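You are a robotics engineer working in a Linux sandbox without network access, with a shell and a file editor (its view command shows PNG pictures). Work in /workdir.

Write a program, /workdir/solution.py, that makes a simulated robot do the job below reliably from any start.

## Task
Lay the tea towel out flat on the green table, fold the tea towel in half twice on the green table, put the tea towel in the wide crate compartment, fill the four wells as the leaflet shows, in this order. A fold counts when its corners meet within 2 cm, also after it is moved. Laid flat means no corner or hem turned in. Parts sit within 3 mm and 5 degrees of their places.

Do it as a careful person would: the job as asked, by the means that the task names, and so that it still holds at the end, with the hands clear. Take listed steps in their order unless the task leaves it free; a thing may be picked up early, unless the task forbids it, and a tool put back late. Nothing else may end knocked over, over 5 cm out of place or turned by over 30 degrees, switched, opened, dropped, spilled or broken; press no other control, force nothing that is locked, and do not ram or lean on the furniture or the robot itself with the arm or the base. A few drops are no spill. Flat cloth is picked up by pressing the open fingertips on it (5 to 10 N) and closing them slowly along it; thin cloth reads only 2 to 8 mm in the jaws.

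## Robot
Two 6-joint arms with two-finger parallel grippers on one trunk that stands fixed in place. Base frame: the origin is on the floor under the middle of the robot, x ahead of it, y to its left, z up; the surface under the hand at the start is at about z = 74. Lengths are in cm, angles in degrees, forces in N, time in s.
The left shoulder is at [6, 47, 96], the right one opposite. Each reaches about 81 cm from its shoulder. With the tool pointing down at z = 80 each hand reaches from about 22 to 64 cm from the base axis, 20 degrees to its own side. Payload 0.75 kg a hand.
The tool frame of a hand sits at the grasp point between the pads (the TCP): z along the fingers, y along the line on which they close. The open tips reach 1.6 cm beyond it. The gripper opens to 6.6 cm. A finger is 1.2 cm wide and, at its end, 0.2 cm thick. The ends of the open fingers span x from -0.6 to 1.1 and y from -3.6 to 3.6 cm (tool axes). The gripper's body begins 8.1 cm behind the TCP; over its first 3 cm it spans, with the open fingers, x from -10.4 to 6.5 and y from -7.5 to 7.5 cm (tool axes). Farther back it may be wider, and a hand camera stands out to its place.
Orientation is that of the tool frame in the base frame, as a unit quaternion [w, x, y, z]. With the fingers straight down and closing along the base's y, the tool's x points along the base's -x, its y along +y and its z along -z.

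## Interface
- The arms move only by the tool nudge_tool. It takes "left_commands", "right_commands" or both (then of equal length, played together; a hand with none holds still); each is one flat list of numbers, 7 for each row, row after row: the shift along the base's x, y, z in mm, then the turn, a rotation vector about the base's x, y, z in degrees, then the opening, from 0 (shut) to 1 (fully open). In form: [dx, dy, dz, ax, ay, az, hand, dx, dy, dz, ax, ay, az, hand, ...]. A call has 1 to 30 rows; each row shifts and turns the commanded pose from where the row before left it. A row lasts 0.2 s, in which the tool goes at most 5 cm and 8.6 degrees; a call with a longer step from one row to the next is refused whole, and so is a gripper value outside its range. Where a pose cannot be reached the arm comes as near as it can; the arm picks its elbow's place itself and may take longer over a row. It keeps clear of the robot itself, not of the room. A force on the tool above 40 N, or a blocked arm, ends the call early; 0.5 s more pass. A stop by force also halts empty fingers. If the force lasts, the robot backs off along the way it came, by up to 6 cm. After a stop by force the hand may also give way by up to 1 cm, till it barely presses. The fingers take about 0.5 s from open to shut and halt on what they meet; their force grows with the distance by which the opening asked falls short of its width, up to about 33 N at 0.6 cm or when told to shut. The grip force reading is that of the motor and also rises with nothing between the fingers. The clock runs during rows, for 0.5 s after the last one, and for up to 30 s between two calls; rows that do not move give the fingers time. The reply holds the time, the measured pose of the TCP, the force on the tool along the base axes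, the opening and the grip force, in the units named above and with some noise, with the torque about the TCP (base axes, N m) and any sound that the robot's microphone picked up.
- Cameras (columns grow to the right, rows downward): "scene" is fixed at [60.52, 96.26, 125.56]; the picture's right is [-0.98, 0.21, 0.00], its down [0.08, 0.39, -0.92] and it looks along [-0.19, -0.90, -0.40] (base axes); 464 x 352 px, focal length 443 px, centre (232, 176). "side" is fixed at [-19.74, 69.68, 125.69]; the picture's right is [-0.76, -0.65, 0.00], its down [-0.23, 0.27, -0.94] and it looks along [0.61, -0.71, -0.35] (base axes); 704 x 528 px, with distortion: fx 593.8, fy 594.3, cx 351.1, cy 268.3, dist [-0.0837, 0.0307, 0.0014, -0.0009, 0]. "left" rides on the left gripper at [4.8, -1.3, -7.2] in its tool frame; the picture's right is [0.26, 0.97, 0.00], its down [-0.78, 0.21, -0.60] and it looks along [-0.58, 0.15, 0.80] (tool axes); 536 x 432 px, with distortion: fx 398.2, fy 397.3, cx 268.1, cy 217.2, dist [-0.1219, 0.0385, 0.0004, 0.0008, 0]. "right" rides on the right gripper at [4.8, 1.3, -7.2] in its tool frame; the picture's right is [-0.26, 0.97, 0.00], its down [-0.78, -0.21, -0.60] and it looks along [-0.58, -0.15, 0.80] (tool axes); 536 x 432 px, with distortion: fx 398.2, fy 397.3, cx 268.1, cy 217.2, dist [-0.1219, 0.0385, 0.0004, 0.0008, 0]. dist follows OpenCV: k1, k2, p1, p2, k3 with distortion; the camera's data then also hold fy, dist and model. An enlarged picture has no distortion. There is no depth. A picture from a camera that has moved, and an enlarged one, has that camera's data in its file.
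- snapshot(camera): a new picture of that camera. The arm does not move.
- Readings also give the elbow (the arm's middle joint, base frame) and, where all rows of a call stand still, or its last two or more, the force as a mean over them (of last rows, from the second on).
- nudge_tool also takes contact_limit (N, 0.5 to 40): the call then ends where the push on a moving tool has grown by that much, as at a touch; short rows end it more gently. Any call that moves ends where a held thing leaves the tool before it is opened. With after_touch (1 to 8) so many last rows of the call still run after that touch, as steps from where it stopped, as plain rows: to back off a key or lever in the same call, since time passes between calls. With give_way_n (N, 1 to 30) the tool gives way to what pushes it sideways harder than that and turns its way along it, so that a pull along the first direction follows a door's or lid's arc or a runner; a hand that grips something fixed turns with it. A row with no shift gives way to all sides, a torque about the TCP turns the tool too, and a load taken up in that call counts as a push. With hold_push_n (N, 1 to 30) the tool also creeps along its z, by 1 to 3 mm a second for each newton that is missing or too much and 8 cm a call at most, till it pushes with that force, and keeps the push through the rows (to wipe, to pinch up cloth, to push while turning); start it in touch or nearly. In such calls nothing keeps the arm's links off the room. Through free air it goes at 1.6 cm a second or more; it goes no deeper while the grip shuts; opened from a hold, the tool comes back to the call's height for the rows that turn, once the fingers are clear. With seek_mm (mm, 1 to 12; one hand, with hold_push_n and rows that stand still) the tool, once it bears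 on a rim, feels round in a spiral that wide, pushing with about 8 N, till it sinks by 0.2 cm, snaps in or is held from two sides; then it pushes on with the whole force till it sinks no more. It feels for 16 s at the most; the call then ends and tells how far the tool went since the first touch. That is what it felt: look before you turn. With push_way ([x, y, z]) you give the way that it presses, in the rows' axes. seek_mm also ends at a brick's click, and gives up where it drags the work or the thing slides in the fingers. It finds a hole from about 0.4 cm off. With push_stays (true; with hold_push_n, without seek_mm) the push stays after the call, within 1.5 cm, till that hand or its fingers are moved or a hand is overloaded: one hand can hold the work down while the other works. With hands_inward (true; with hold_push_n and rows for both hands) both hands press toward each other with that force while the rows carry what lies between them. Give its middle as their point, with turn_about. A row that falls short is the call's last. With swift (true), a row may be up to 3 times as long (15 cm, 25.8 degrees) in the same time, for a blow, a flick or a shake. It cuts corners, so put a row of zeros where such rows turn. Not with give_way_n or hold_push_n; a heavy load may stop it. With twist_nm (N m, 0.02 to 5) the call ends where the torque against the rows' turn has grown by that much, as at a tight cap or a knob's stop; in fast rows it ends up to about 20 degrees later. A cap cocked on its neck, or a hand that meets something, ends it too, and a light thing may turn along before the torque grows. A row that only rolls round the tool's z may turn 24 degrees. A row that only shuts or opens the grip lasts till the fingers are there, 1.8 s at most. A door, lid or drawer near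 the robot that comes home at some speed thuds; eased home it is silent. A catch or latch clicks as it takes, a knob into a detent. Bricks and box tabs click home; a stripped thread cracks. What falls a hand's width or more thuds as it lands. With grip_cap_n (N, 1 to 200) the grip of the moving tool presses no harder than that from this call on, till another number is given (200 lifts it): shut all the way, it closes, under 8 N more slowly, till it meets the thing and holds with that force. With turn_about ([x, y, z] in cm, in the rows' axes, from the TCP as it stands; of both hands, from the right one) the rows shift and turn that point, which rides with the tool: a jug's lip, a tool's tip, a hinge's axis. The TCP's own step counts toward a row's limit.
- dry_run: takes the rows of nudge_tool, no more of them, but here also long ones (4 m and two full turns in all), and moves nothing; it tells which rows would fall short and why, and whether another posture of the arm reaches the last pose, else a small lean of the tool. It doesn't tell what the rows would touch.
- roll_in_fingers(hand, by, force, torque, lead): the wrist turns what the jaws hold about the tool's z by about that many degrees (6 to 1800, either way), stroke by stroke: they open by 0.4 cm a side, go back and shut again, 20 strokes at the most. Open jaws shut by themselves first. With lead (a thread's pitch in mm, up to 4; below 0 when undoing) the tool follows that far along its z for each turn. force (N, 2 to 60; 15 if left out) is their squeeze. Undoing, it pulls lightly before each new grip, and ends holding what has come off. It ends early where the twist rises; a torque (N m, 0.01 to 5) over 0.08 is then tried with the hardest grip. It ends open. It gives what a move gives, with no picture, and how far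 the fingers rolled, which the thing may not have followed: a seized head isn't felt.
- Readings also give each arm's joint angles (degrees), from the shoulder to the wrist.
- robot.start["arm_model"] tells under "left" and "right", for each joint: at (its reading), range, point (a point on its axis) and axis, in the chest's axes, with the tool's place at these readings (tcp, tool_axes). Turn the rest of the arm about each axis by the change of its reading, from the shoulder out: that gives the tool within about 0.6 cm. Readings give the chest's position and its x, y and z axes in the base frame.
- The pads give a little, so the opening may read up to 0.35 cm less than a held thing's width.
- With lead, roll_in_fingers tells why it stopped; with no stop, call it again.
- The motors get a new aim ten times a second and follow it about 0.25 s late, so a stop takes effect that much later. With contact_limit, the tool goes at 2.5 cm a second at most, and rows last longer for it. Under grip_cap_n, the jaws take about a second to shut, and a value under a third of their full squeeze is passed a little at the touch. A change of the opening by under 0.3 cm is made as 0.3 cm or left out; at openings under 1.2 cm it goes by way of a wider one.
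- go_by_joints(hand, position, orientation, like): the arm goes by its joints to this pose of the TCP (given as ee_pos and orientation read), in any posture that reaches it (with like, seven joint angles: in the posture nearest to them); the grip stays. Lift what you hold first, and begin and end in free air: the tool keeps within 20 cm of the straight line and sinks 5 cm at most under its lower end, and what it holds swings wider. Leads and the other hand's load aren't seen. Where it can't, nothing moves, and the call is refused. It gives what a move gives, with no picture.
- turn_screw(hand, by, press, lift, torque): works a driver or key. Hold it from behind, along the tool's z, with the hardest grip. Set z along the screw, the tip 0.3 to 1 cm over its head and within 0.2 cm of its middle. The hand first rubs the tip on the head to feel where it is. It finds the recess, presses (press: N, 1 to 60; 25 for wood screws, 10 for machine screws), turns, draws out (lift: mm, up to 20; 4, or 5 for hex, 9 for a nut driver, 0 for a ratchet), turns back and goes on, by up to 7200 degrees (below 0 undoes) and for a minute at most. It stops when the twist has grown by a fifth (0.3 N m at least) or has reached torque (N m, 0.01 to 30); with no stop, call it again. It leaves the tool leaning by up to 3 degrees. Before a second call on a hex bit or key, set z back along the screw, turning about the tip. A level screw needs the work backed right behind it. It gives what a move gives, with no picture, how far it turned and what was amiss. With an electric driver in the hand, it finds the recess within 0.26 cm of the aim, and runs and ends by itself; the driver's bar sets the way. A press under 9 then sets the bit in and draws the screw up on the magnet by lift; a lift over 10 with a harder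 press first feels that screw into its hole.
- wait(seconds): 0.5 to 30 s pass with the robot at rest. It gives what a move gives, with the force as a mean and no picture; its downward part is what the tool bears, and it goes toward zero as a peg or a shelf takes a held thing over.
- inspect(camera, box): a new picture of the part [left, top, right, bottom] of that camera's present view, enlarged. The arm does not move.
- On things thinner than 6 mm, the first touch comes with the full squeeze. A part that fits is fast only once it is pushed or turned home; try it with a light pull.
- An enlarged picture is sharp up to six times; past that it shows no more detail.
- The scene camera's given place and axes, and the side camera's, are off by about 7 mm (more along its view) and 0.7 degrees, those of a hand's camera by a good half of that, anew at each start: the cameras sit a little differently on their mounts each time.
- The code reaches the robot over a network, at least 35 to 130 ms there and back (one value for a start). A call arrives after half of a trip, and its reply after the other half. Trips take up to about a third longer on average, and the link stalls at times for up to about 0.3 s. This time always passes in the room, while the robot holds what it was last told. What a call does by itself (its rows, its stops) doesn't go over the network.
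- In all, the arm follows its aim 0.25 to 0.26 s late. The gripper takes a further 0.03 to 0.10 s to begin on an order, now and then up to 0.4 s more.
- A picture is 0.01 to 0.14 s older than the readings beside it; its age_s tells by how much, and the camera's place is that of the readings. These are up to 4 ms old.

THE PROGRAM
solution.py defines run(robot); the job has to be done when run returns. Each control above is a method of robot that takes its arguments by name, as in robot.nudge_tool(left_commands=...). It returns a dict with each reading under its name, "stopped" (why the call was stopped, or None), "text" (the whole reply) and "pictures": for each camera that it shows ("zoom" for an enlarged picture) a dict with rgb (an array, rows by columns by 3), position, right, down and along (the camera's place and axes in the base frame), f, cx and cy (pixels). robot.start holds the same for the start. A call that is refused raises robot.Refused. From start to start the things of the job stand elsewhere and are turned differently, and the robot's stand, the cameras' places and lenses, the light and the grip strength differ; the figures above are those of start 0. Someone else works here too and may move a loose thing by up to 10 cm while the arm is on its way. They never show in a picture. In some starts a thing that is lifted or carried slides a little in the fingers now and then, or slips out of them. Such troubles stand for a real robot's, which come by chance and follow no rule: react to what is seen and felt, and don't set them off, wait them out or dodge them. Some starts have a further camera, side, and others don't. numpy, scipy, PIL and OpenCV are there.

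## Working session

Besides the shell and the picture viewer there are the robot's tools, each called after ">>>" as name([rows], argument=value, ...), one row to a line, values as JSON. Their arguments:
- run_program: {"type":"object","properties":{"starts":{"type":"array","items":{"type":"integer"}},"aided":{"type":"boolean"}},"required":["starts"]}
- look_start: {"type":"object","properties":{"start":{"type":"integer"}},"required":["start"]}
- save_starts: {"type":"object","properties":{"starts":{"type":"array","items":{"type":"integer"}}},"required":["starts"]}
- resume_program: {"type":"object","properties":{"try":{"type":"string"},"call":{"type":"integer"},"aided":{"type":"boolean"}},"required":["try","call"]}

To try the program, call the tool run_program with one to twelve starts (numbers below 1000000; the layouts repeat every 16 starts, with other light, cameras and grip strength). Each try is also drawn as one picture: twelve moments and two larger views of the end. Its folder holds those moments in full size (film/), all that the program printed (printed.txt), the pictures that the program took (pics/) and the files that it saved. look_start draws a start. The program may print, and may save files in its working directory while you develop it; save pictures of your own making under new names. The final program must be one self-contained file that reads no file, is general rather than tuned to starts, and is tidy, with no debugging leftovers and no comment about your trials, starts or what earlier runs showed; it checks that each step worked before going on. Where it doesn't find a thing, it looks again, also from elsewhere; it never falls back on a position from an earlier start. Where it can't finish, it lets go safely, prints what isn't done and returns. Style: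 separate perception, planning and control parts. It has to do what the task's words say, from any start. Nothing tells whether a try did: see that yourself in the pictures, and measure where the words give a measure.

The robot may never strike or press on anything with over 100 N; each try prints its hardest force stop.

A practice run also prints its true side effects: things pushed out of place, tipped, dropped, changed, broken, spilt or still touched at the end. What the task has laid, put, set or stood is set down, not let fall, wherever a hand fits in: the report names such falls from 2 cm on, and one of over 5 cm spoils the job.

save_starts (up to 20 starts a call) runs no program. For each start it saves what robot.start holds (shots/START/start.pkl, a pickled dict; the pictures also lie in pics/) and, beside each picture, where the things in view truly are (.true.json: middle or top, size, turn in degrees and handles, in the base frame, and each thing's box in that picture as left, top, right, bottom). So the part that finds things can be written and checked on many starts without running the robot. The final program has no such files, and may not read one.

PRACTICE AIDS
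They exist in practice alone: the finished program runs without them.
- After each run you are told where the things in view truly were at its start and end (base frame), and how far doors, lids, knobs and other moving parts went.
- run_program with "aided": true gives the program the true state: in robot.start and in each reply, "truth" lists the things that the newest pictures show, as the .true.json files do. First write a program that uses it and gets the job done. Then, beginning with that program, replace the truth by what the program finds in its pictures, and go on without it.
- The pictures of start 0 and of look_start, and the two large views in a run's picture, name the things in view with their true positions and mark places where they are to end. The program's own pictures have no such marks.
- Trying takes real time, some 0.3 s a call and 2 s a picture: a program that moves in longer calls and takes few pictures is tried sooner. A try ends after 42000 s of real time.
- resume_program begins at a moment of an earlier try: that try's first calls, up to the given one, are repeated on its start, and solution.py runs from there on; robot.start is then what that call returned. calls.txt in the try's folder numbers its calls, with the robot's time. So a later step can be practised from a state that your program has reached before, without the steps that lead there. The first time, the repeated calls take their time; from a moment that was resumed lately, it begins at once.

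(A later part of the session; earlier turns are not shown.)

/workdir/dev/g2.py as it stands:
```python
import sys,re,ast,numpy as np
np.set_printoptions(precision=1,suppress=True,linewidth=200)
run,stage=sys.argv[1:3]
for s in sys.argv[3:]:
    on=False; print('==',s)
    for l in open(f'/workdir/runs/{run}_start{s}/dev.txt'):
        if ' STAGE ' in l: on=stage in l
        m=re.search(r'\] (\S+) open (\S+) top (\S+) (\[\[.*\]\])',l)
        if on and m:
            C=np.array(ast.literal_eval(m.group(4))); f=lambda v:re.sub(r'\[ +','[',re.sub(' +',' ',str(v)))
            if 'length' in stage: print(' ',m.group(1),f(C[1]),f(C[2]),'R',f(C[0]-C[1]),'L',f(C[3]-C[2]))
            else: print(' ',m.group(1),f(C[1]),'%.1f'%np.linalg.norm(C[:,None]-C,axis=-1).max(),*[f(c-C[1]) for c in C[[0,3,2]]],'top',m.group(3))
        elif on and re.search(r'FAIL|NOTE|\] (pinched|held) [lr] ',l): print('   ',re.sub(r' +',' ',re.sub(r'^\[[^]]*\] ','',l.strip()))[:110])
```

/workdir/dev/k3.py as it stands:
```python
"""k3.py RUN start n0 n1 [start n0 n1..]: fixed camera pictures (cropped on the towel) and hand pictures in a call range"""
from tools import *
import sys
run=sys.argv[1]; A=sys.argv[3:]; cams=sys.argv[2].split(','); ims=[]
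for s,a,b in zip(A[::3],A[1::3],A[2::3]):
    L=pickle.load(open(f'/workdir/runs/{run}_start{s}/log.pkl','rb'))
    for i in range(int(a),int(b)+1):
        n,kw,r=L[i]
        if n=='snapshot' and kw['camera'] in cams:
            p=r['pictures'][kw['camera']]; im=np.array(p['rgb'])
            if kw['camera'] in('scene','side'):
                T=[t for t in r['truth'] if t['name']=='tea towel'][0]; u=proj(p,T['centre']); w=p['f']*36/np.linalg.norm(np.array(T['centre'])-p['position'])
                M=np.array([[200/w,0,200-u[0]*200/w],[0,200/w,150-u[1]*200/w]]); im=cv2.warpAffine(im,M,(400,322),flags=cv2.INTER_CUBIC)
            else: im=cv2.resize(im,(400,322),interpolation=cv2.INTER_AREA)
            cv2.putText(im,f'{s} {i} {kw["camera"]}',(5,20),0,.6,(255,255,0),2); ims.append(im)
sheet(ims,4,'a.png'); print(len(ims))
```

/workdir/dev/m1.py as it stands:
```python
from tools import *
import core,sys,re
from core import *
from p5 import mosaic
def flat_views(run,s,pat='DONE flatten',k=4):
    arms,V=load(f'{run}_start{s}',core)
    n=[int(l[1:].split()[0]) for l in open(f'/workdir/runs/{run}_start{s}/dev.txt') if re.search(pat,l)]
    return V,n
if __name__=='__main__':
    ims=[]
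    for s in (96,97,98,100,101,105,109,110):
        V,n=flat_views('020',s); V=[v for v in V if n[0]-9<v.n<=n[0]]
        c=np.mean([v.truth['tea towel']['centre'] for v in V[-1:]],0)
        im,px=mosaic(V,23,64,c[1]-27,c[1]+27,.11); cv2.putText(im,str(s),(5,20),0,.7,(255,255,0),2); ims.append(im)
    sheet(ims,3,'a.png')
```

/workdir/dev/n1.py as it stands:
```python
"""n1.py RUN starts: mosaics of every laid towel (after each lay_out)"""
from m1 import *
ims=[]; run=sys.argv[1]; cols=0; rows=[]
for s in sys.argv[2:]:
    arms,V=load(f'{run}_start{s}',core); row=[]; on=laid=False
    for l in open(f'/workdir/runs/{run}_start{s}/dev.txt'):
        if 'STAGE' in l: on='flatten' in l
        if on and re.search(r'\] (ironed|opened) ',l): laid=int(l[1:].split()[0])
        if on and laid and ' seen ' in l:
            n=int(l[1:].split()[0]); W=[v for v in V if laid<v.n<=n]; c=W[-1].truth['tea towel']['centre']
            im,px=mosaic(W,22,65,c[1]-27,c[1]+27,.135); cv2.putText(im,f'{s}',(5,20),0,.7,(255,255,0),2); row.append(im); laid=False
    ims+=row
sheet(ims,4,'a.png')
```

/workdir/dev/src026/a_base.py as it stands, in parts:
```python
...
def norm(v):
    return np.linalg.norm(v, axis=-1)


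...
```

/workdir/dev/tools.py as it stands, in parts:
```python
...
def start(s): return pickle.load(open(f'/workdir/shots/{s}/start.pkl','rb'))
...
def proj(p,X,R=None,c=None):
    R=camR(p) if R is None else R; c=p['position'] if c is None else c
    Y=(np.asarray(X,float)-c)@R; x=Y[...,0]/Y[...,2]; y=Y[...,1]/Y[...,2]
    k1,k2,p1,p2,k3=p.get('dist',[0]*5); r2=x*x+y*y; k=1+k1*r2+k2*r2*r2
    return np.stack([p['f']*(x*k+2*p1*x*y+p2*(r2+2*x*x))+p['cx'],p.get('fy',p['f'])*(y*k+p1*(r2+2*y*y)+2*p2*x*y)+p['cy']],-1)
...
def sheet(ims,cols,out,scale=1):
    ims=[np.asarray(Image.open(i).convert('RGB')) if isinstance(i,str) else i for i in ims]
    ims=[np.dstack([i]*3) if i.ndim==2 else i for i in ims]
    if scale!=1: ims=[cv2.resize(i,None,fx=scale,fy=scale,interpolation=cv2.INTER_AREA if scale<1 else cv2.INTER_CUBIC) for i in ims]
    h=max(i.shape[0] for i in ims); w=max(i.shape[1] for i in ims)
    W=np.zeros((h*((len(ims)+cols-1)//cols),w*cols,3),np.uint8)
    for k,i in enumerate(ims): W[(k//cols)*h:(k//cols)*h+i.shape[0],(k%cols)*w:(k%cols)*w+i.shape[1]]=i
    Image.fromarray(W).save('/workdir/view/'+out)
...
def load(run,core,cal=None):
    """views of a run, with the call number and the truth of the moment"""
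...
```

```bash
cd /workdir/dev; python3 g2.py 026 pack 144 145 146 153; python3 g2.py 026 across 144 145 146 153 | grep -E "==|  is"; python3 k3.py 026 scene,side,left,right 144 405 443 146 446 477
```

```text
== 144
  is [53.5 -8.4 74.1] 1.6 [0.6 0.9 0. ] [-0.5 0.4 1.1] [-0.3 0.2 1. ] top 76.7
    pinched r tip [36.03 0.54 76.92] err [-0.48 0.7 0.14] op 0.99 F [ 1.4 3.6 -4.5]
  pinched [54.3 -8. 74.1] 1.9 [0.6 1. 0. ] [-0.7 0.4 1.2] [-0.4 0.2 1.1] top 78.6
  hung [50.8 -46.5 74.6] 11.3 [-5.8 6. 0.1] [4.1 0.5 0.2] [3.3 -0.3 0. ] top 95.3
    held r tip [ 35.77 -40.29 75.98] err [-0.01 0.25 -0.02] op 0.92 F [ 1.7 -0.5 3.4]
  held [50.8 -46.6 74.6] 10.6 [-6.2 5.2 0. ] [3.7 1.3 0. ] [2.4 -0.5 0.3] top 78.3
  unironed [50.8 -46.6 74.6] 10.6 [-6.2 5.2 0. ] [3.7 1.3 0. ] [2.4 -0.5 0.3] top 78.1
  ironed [50.8 -46.6 74.6] 10.6 [-6.2 5.2 0. ] [3.7 1.3 0. ] [2.4 -0.5 0.3] top 78.1
  crate [50.8 -46.6 74.6] 10.6 [-6.2 5.2 0. ] [3.7 1.3 0. ] [2.4 -0.5 0.3] top 78.1
  packed [50.8 -46.6 74.6] 10.6 [-6.2 5.2 0. ] [3.7 1.3 0. ] [2.4 -0.5 0.3] top 78.1
== 145
  is [49.5 -9.1 74.3] 1.6 [0.6 -1.1 -0.2] [-0.2 -1.1 1. ] [1.1 -0.8 0.2] top 76.5
    pinched r tip [35.81 1.86 76.9 ] err [0.07 0.26 0.12] op 0.3 F [ 1.7 2.8 -4.6]
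  pinched [49.5 -10.1 74.3] 2.0 [0.5 -1.1 -0.2] [-0.9 -0.8 1. ] [1. -0.9 0.3] top 79.9
  hung [52.6 -49.5 74.6] 6.3 [-4.1 0.5 0. ] [1.8 -1.5 0.8] [1.4 -0.3 0. ] top 96.9
    held r tip [ 35.66 -45.53 76.2 ] err [-0.18 0.31 0.2 ] op 0.28 F [-1. -0.2 2. ]
  held [52.8 -49.5 74.6] 5.9 [-4.3 -0.8 0. ] [0.2 -2.1 0.4] [1.6 -0.3 0.1] top 79.4
  unironed [52.8 -49.5 74.6] 5.9 [-4.3 -0.8 0. ] [0.3 -2.1 0.4] [1.6 -0.3 0.1] top 78.3
  ironed [52.8 -49.5 74.6] 5.9 [-4.3 -0.8 0. ] [0.3 -2.1 0.4] [1.6 -0.3 0.1] top 78.3
  crate [52.8 -49.5 74.6] 5.9 [-4.3 -0.8 0. ] [0.3 -2.1 0.4] [1.6 -0.3 0.1] top 78.3
    FAILURE the towel does not lie folded inside the compartment ['<module>', 'practice', 'main', 'run', 'pack']
== 146
  is [53.5 -7.9 74.3] 1.1 [0.3 -0.3 -0.2] [0. 0.4 0.6] [0.1 -0.1 0.2] top 75.8
    pinched r tip [35.44 0.03 76.69] err [-0.72 0.51 -0.09] op 0.77 F [-1.1 0.9 -4.9]
  pinched [53.8 -7.3 74.3] 1.0 [0.2 -0.3 -0.2] [-0.3 0.3 0.4] [-0.2 -0.1 0.2] top 78.4
  hung [44.8 -11.7 74.1] 25.4 [0.6 -13. 0.5] [8.9 -23.8 1.3] [12.1 -9.3 0. ] top 95.9
    held r tip [ 35.22 -30.9 75.93] err [-0.18 -0.04 -0.07] op 0.77 F [2.9 0.7 3.2]
  held [47.3 -12.1 74.1] 25.8 [-3.3 -9.3 0.5] [5.4 -25.2 0.5] [8.8 -10.9 0. ] top 80.5
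  unironed [47.3 -12.1 74.1] 25.9 [-3.3 -9.3 0.5] [5.3 -25.3 0.5] [8.8 -10.9 0. ] top 80.4
  ironed [47.3 -12.1 74.1] 25.9 [-3.3 -9.3 0.5] [5.3 -25.3 0.5] [8.8 -10.9 0. ] top 80.4
  crate [47.3 -12.1 74.1] 25.9 [-3.3 -9.3 0.5] [5.3 -25.3 0.5] [8.8 -10.9 0. ] top 80.4
    FAILURE the towel does not lie folded inside the compartment ['<module>', 'practice', 'main', 'run', 'pack']
== 153
  is [53. -8.8 74.7] 1.2 [0.1 1. -0.6] [-0.4 1.1 0.1] [-0.2 0.1 0.2] top 76.7
    pinched r tip [35.94 -0.53 76.57] err [-0.14 0.05 -0.21] op 0.84 F [ 1.1 3.5 -4.7]
  pinched [53.2 -9.3 74.7] 1.3 [0.2 0.9 -0.6] [-0.5 1. 0.1] [-0.3 0. 0.2] top 78.6
  hung [47.8 -19.6 74.4] 24.2 [1.9 -9. 3.2] [5. -23.7 0.2] [6.5 -6.2 -0.2] top 95.3
    held r tip [ 35.93 -40.64 75.91] err [-0.13 -0. -0.09] op 0.81 F [ 1.4 -1.4 3.2]
  held [47.3 -20.4 74.4] 22.5 [2.6 -8.6 3.7] [1.2 -22.5 0.2] [10.1 -10.8 -0.3] top 81.0
  unironed [47.4 -20.4 74.4] 22.4 [2.5 -8.6 3.7] [0.7 -22.4 0.2] [9.9 -10.8 -0.3] top 81.0
  ironed [47.4 -20.4 74.4] 22.4 [2.5 -8.6 3.7] [0.7 -22.4 0.2] [9.9 -10.8 -0.3] top 81.0
  crate [47.4 -20.4 74.4] 22.4 [2.5 -8.6 3.7] [0.7 -22.4 0.2] [9.9 -10.8 -0.3] top 81.0
    FAILURE the towel does not lie folded inside the compartment ['<module>', 'practice', 'main', 'run', 'pack']
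== 144
  is [31.6 3. 74.1] 45.9 [0.8 -0.4 0. ] [-1.4 45.1 -1.1] [-1.6 45.4 -1.2] top 75.8
  is [30.8 11.5 74.1] 1.7 [1. -0.6 0. ] [0.4 0.5 1.1] [0.2 0.3 1. ] top 76.7
== 145
  is [31.9 -1.5 74.7] 46.3 [-1.1 -1.1 -0.6] [-2.2 44.3 -1.5] [-1.7 45.2 -1.5] top 76.3
  is [30.9 13.1 74.3] 1.6 [-0.8 -0.9 -0.2] [-1.1 0. 1. ] [-0.5 -1.2 0.2] top 76.5
== 146
  is [31.6 12.9 74.3] 45.7 [-0.6 -0.5 -0.2] [-1.4 45.1 -1. ] [-1.9 45.2 -0.8] top 76.2
  is [30.8 17.4 74.3] 0.9 [-0.2 -0.3 -0.2] [0.4 0. 0.4] [-0.1 -0.1 0.2] top 76.0
== 153
  is [31.2 2.8 74.6] 45.8 [1. -0.1 -0.5] [-0.6 45.6 -0.9] [-1.9 45.6 -0.9] top 75.8
  is [30.5 12.3 74.7] 1.3 [1. -0.1 -0.6] [1.1 0.5 0.1] [0.1 0.3 0.2] top 76.8
33
```

View /workdir/view/a.png

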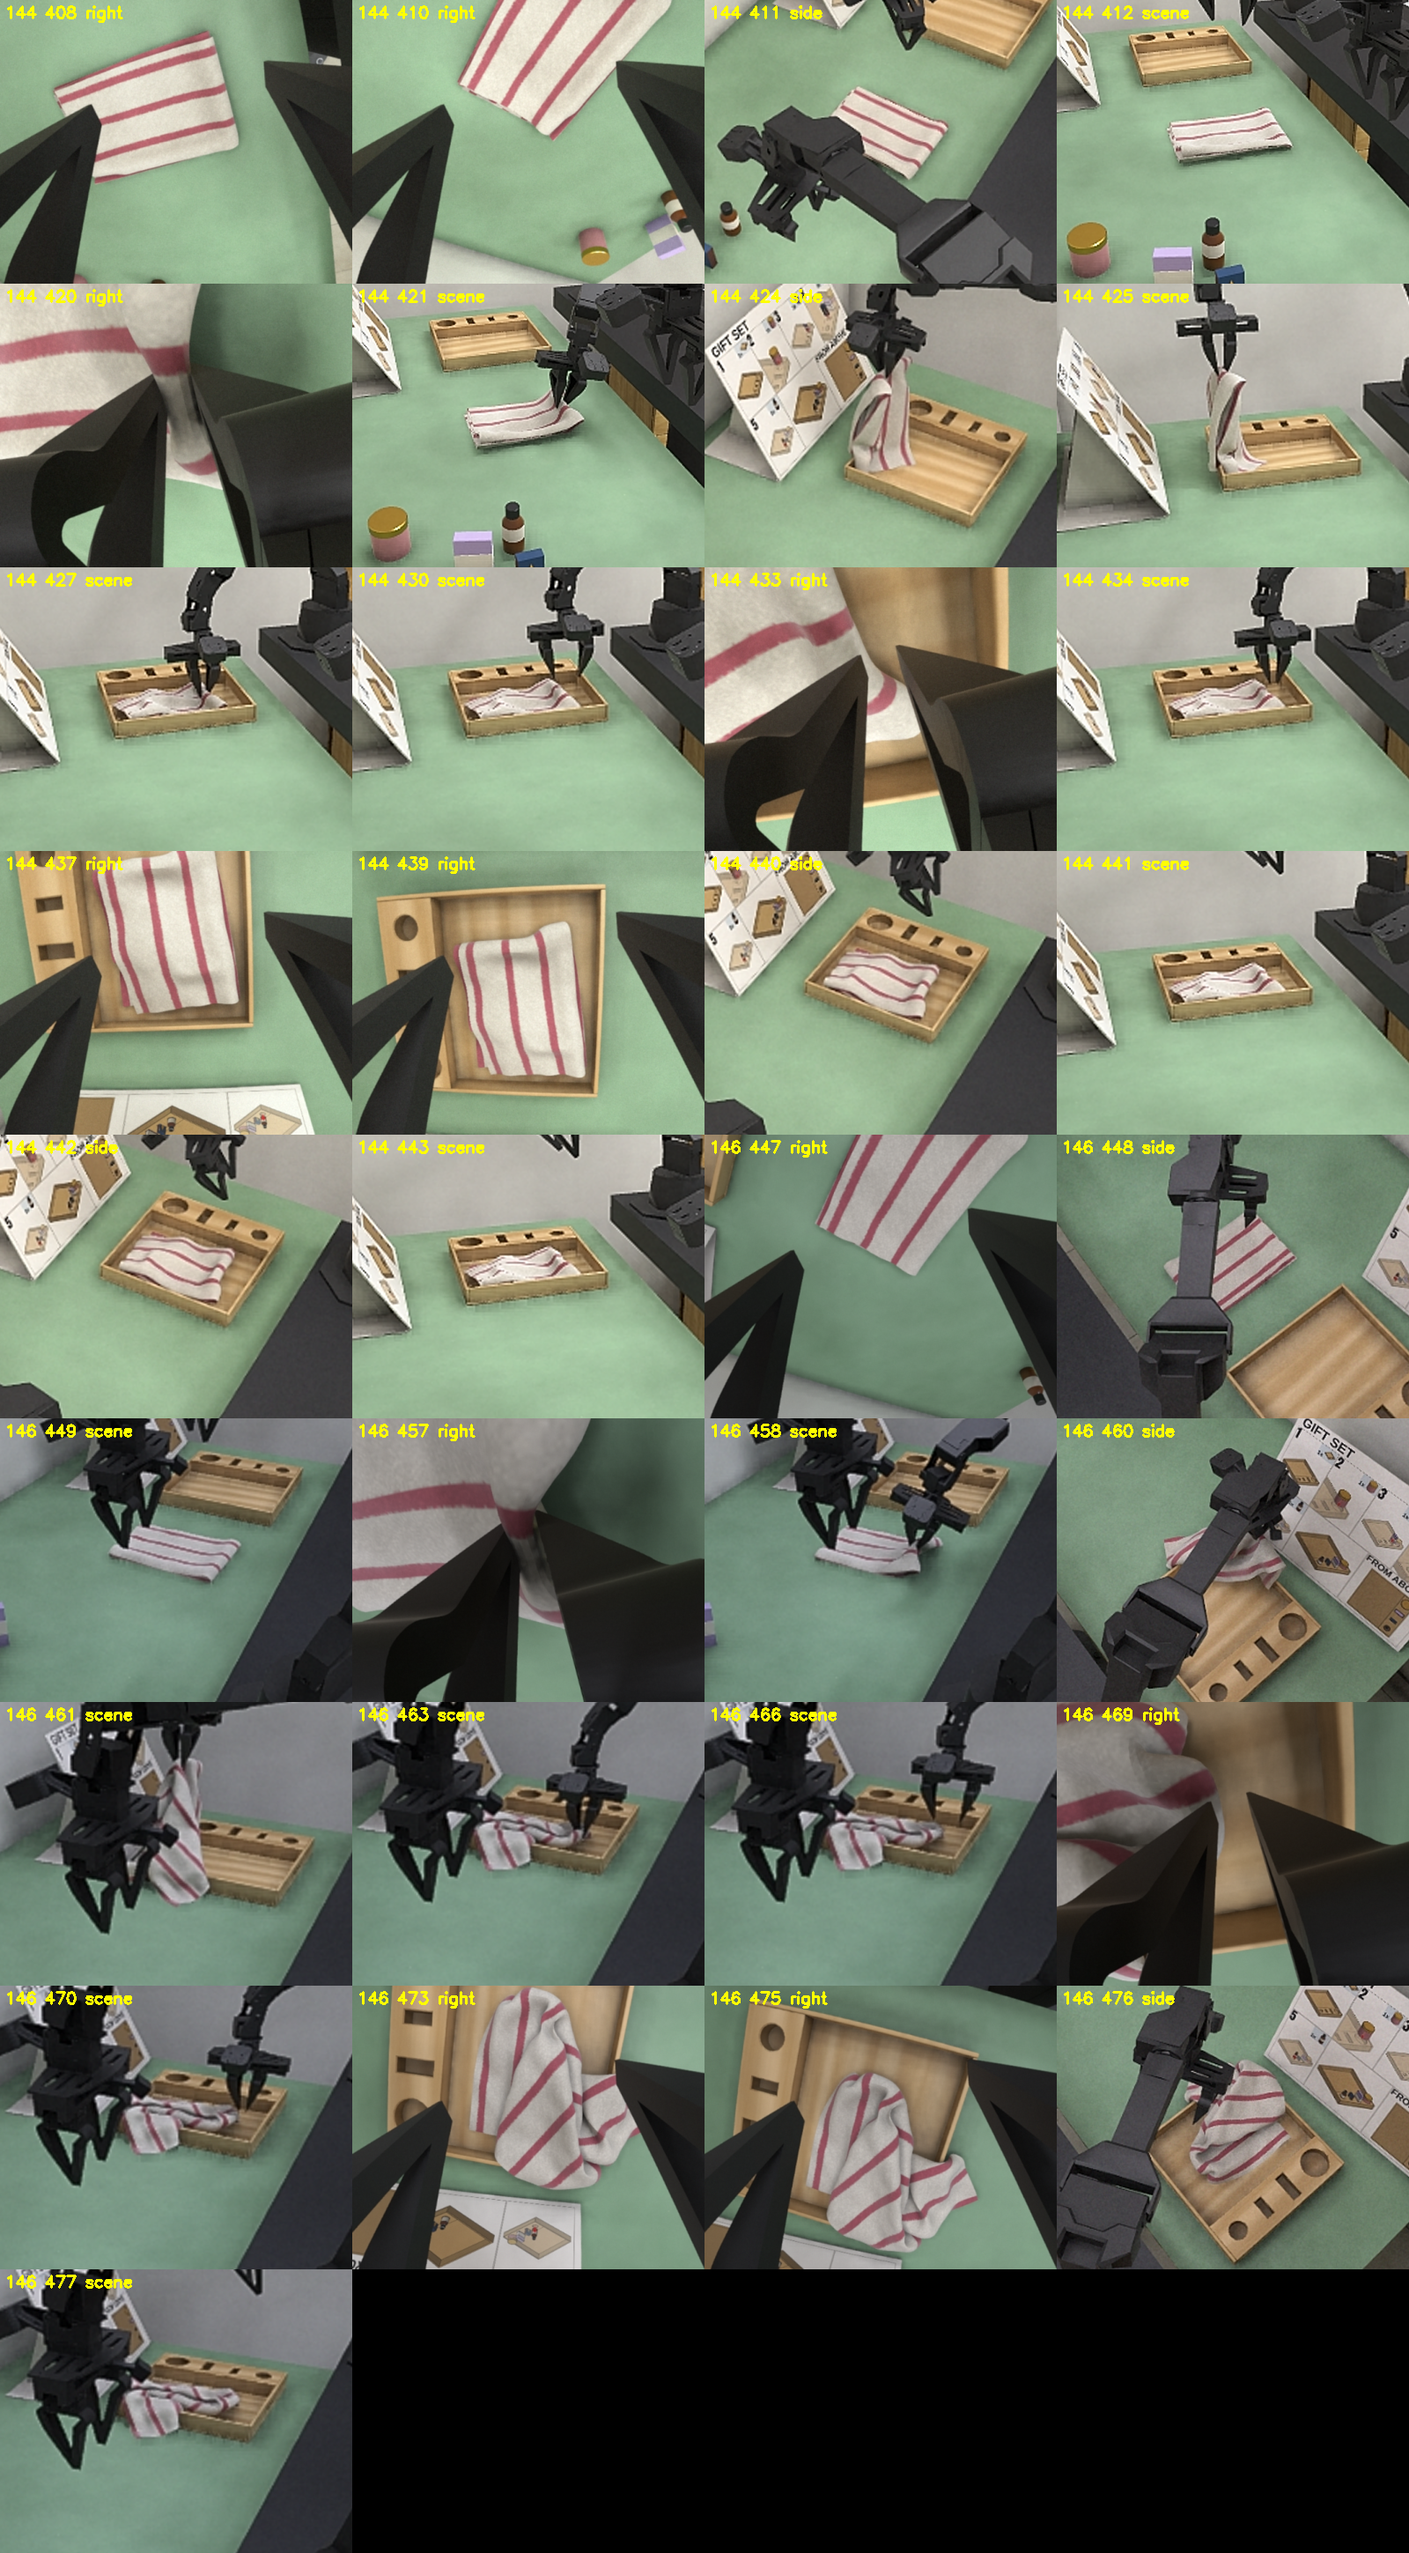

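```bash
cd /workdir/dev; ls ../runs | grep -E "^02[0-5]" | tr '\n' ' '; echo; S=$(grep -l "STAGE pack" ../runs/025_*/dev.txt | sed -E 's/.*start([0-9]+).*/\1/'); python3 g2.py 025 pack $S | grep -v -E "unironed|packed|  crate"; grep -h "STAGE pack" ../runs/025_*/dev.txt; sed -n '/def take_packet/,/class ItemWork/p' src025/h_job.py; grep -A4 "def plan_packet_pinch" src025/f_plan.py
```

```text
020_start100 020_start101 020_start102 020_start104 020_start105 020_start106 020_start107 020_start109 020_start110 020_start96 020_start97 020_start98 021_start97 022_start100 023_start100 024_start112 024_start113 024_start114 024_start115 024_start116 024_start118 024_start120 024_start121 024_start122 024_start124 024_start125 024_start126 025_start128 025_start129 025_start130 025_start131 025_start132 025_start133 025_start134 025_start135 025_start137 025_start139 025_start141 025_start142 
== 128
  is [34. -8.7 74.3] 1.0 [-0.4 0.1 -0.2] [0. 0.9 0.3] [-0.1 0.7 0.1] top 75.6
    pinched r tip [41.66 -3.79 76.62] err [ 0.24 -0.14 -0.16] op 0.78 F [-0.2 0.3 -6.1]
  pinched [36.6 -7.6 76.8] 1.8 [-0.1 -0.3 -1.4] [-0.9 0.2 0.1] [-0.7 -0.2 -0.1] top 79.4
    held r tip [ 47.83 -40.93 75.55] err [-0.01 0.04 0.05] op 0.73 F [0.4 0.3 3.1]
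  held [51.6 -46.2 75.4] 1.6 [0.6 -0.6 -0.8] [0.1 -0.6 0.7] [0.3 -0.6 0.2] top 78.5
  ironed [52.8 -47.6 74.7] 1.3 [-0.1 -0.3 -0.1] [-0.7 -1. 0.4] [-0.5 -1. 0.2] top 76.6
== 130
  is [33.5 -8. 74.1] 1.9 [1.1 -0.9 0. ] [-0.3 0.4 0. ] [0.4 -0.8 0.1] top 76.1
    pinched r tip [41.8 -3.92 76.58] err [ 0.52 -0.33 -0.2 ] op 0.61 F [-0.8 -0.7 -6.4]
  pinched [36.1 -7.1 75.6] 2.6 [1.8 0.3 0.5] [-0.8 0.6 0.2] [-0.2 -0.2 -0.1] top 79.4
    held r tip [ 48.13 -31.14 75.54] err [ 0.16 -0.3 0.04] op 0.49 F [-0.7 0.5 4.9]
  held [50.9 -37.3 74.8] 3.3 [0.7 2.9 -0.1] [-0.2 -0.2 0.5] [0.2 0.4 0.2] top 78.5
  ironed [50.9 -38.9 74.6] 4.6 [2. 3.6 0. ] [0.3 -0.7 0. ] [1. -0.2 0.1] top 76.6
== 135
  is [33.8 -4.4 74.3] 2.2 [-0.5 -1.1 -0.2] [-0.6 -0.3 -0.1] [1.3 -1.4 -0.2] top 76.7
    pinched r tip [39.99 0.37 77.05] err [0.75 0.23 0.27] op 0.86 F [ 2. 1.5 -5.9]
  pinched [34.4 -1.6 77.2] 2.2 [0.1 -0.3 0.5] [0.6 -1.9 0.9] [2. -0.8 0. ] top 80.0
    held r tip [ 48.4 -42.08 75.87] err [0.2 0.28 0.37] op 0.23 F [-0.4 0.4 3.2]
  held [30.3 -22.4 74.2] 26.2 [-0.2 0.1 -0.1] [18.6 -18.1 1. ] [11.8 -15.3 0.4] top 79.4
  ironed [30.3 -22.3 74.2] 27.2 [-0.2 0. -0.1] [18.2 -20. 0.4] [11.8 -15.3 0.4] top 79.2
    FAILURE the towel does not lie folded inside the compartment ['practice', 'main', 'run', 'pack']
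== 137
  is [34.6 -9. 74.3] 1.8 [-1.3 -0.2 -0.2] [-1.3 1. 0.7] [-0.2 0.4 0.1] top 77.0
    pinched r tip [39.83 -4.09 76.59] err [ 0.31 -0.46 -0.19] op 0.75 F [-1. -1.1 -5.4]
  pinched [35.2 -5.5 77.2] 4.2 [-0.9 0. -0.9] [-1.4 1.7 2.9] [-0.4 -0.1 0.7] top 80.1
    held r tip [ 48.14 -42.72 75.83] err [ 0.16 -0.14 0.33] op 0.68 F [0.1 1.8 6.7]
  held [49.7 -46.5 76.9] 4.4 [0.3 -0.9 -0.6] [-2.7 -1.9 2.4] [-0.3 -0.5 0.5] top 79.3
  ironed [53.4 -46.9 74.8] 3.1 [0.1 -1.1 -0.2] [-2.2 -2. 0.8] [-1.1 -0.4 0.1] top 77.5
== 139
  is [35.5 -8.9 74.1] 2.9 [-2.7 0.2 0. ] [-1.6 1.1 1.4] [-2.5 1.5 0.2] top 76.6
    pinched r tip [39.69 -3.88 76.62] err [ 0.61 -0.31 -0.16] op 0.4 F [ 0.9 1. -4.9]
  pinched [39.1 -4.9 80.5] 3.9 [-3.5 -0.6 -1.7] [-3.3 1.5 0.8] [-2.5 -0.7 -0.1] top 81.3
    held r tip [ 47.76 -42.78 75.41] err [ 0.13 -0.15 -0.09] op 0.4 F [0.8 1.2 3.7]
  held [48.3 -43.3 79.2] 4.0 [1.4 -3.1 -2.1] [-1.4 -3.3 0.6] [1.2 -2.4 -0.2] top 79.8
  ironed [53.6 -44.2 74.6] 3.3 [0.4 -2.5 0.1] [-1.3 -2.8 1. ] [-1.1 -3.1 0.1] top 79.1
[220 331s 1753r] STAGE pack
[221 326s 1606r] STAGE pack
[293 414s 1807r] STAGE pack
[256 358s 1673r] STAGE pack
[297 418s 2229r] STAGE pack
    def take_packet(self, packet):
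        """Slide the folded towel to the right hand, which pinches all four layers of its open end."""
        rig, goal = self.rig, self.scene.layout.packet
        yaws = heading(packet.leftward) - 145, -55
        rig.skid("left", plan_skid(self.arms["left"], packet.centre, goal, yaws, TABLE_Z + 0.6), 6, 5)
        rig.travel({"left": HOME["left"]}, ease=False)
        packet = self.see_packet("right", goal - [0, 3])
        turn = wrap(heading(self.scene.crate.R[:, 0]) + 180 - heading(packet.leftward))
        pinches = {"right": plan_packet_pinch(self.arms["right"], packet, turn, rig.blocks)}
        rig.pinch(pinches, 7, 8)
        return pinches

    def pack(self):
        """Hang the folded towel from its open end and trail it into the crate's wide compartment."""
        rig, crate = self.rig, self.scene.crate
        pinches = self.take_packet(self.scene.towel.quad)
        pinch, start = pinches["right"], rig.tips()["right"][:2]
        hang, end = TOWEL_LENGTH / 2 - SCOOP_DEPTH, 11.6 - SCOOP_DEPTH

        def over(x):
            return (crate.p + crate.R @ at_height(COMPARTMENT + [x, -SCOOP_SHIFT], 0.0))[:2]

        def at(xy, height, share=1.0):
            return {"right": (at_height(xy, CRATE_FLOOR_Z + height), pinch.goal * share)}

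        rig.carry(pinches, [at(start + [0, 2], 8, 0), at(start + [0, 8], hang + 2, 0), at(start + [0, 6], hang + 6, 0.1),
                            at((start + over(-15)) / 2, hang + 6, 0.5), at(over(-10), hang + 6), at(over(-11), hang + 2)],
                  12, calm=True)
        rig.carry(pinches, [at(over(-7), hang - 1.5), at(over(end - 4.6), 8), at(over(end), 3.5), at(over(end), self.DROP)], 8)
        rig.let_go(pinches, 5, 4)
        rig.iron({"right": pinch.carried(at_height(over(end + SCOOP_DEPTH / 2), CRATE_FLOOR_Z + 0.6))})
        rig.move({"right": raised(rig.target("right"), 8)}, ease=False)
        views = self.scene.look({"right": over(-4)}, 36) + self.scene.look({"right": over(6)}, 36)
        self.scene.crate = refit_crate(views, crate, 1.0)
        inside, on_walls = towel_in_crate(views, self.scene.crate)
        if not 250 < inside < 430 or on_walls > 3:
            raise Failure("the towel does not lie folded inside the compartment")


class ItemWork:
def plan_packet_pinch(arm, quad, turn, blocks):
    """A pinch that scoops up all four layers at the folded towel's open end."""
    spot = quad.ends["right"] + quad.leftward * SCOOP_DEPTH - quad.away * SCOOP_SHIFT
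    return cheapest(pinch_options(arm, spot, -quad.leftward, 6.5, turn, blocks, sweep=1.0, step=0.4), "pinch the folded towel")
```

```bash
cd /workdir/dev; cat > k5.py <<'E'
from tools import *
import sys,re
ims=[]
for run,s,tag in [('026',144,'drawn'),('026',153,'drawn'),('025',128,'drawn'),('025',137,'drawn')]:
    L=pickle.load(open(f'/workdir/runs/{run}_start{s}/log.pkl','rb'))
    for l in open(f'/workdir/runs/{run}_start{s}/dev.txt'):
        if f'] {tag} open' in l:
            n=int(l[1:].split()[0]); print(l[:150])
            for i in (n-1,n):
                nm,kw,r=L[i]
                if nm!='snapshot': continue
                p=r['pictures'][kw['camera']]; T=[t for t in r['truth'] if t['name']=='tea towel'][0]; c=np.mean(T['own_corners'][2:],0); u=proj(p,c); w=p['f']*26/np.linalg.norm(c-p['position'])
                ims.append(cv2.warpAffine(np.array(p['rgb']),np.array([[200/w,0,200-u[0]*200/w],[0,200/w,170-u[1]*200/w]]),(400,360),flags=cv2.INTER_CUBIC))
sheet(ims,4,'a.png')
st=start(0); print(st['arm_model']['left']['range'],st['arm_model']['right']['range'])
E
python3 k5.py; grep -h "drawn l tip" ../runs/026*/dev.txt | cut -c1-120
```

```text
[386 538s 3727r] drawn open 0.44 top 87.1 [[31.7, 12.0, 74.1], [31.0, 12.5, 74.1], [33.7, 56.1, 82.2], [33.8, 55.9, 82.1]]

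[477 646s 4635r] drawn open 0.45 top 87.5 [[31.5, 12.2, 74.1], [30.6, 12.3, 74.6], [33.6, 55.3, 82.7], [33.8, 55.3, 83.0]]

[207 309s 1606r] drawn open 0.45 top 87.2 [[30.9, 12.4, 74.1], [31.4, 12.4, 74.3], [34.7, 56.0, 81.6], [34.9, 56.1, 81.4]]

[243 338s 1563r] drawn open 0.45 top 87.4 [[29.9, 11.9, 74.1], [31.3, 12.2, 74.3], [33.5, 55.0, 83.6], [34.7, 55.4, 81.5]]

[[-175.0, 175.0], [-104.0, 70.0], [0.0, 0.0], [2.0, 178.0], [-175.0, 175.0], [-105.0, 126.0], [-175.0, 175.0]] [[-175.0, 175.0], [-104.0, 70.0], [0.0, 0.0], [2.0, 178.0], [-175.0, 175.0], [-105.0, 126.0], [-175.0, 175.0]]
[384 538s 3721r] drawn l tip [37.17 50.93 85.86] err [-0.23 -0.23 -0.14] op 0.26 F [ 7.3  2.5 -4.5]
[597 817s 5937r] drawn l tip [37.23 51.57 86.12] err [ 0.04 -0.05  0.12] op 0.22 F [-0.3 -0.7 -4.9]
[421 600s 4705r] drawn l tip [37.78 56.14 85.97] err [ 0.02 -0.06 -0.03] op 0.24 F [ 5.3  5.4 -4.1]
[475 646s 4632r] drawn l tip [37.53 51.18 85.89] err [ 0.04 -0.07 -0.11] op 0.24 F [ 6.6  3.  -4.3]
```

View /workdir/view/a.png

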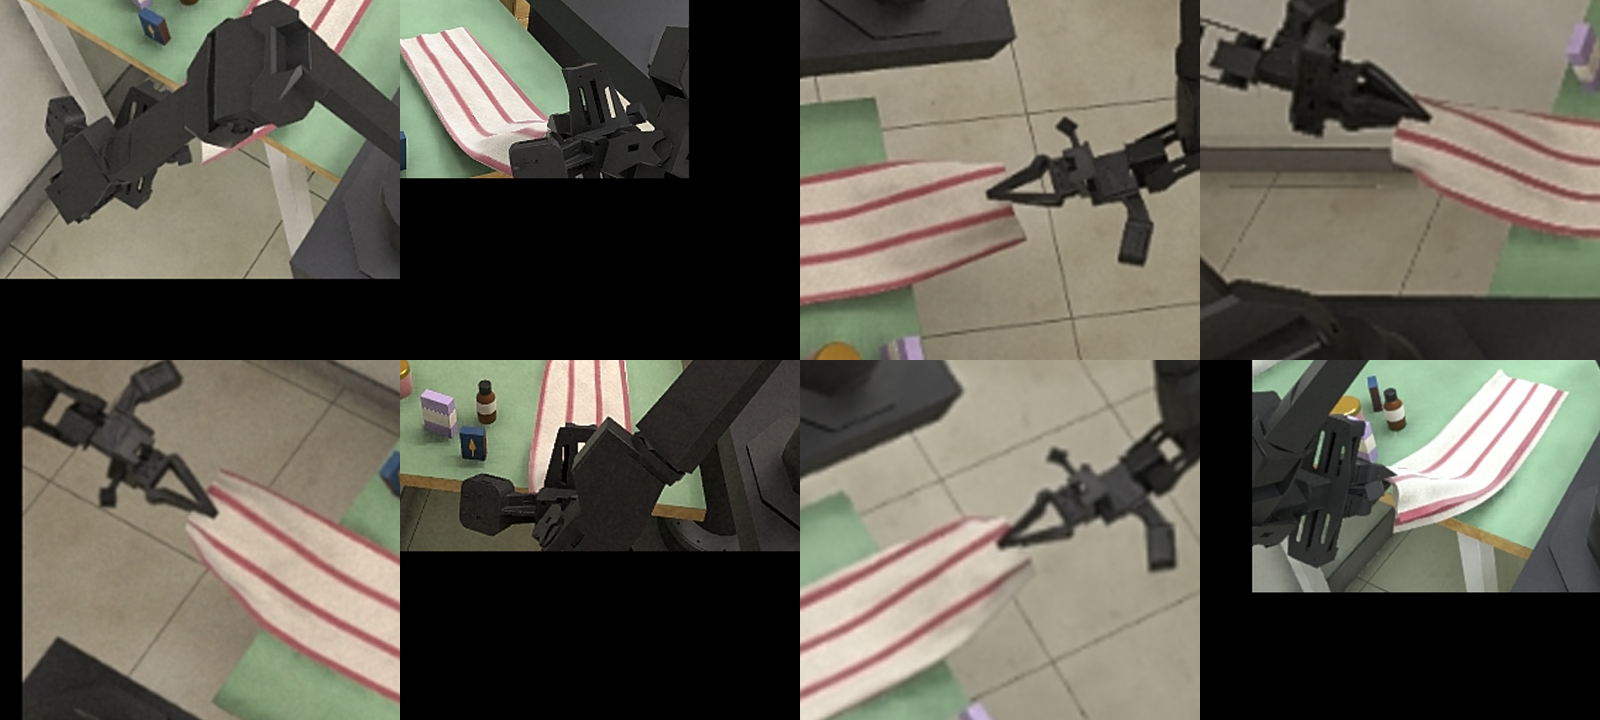

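```bash
cd /workdir/dev; sed -i 's/,\.135)/,.17)/; s/sheet(ims,4,/sheet(ims,5,/' n1.py; python3 n1.py 026 145 151 153 157 158 2>&1 | tail -3
```

```text
(no output)
```

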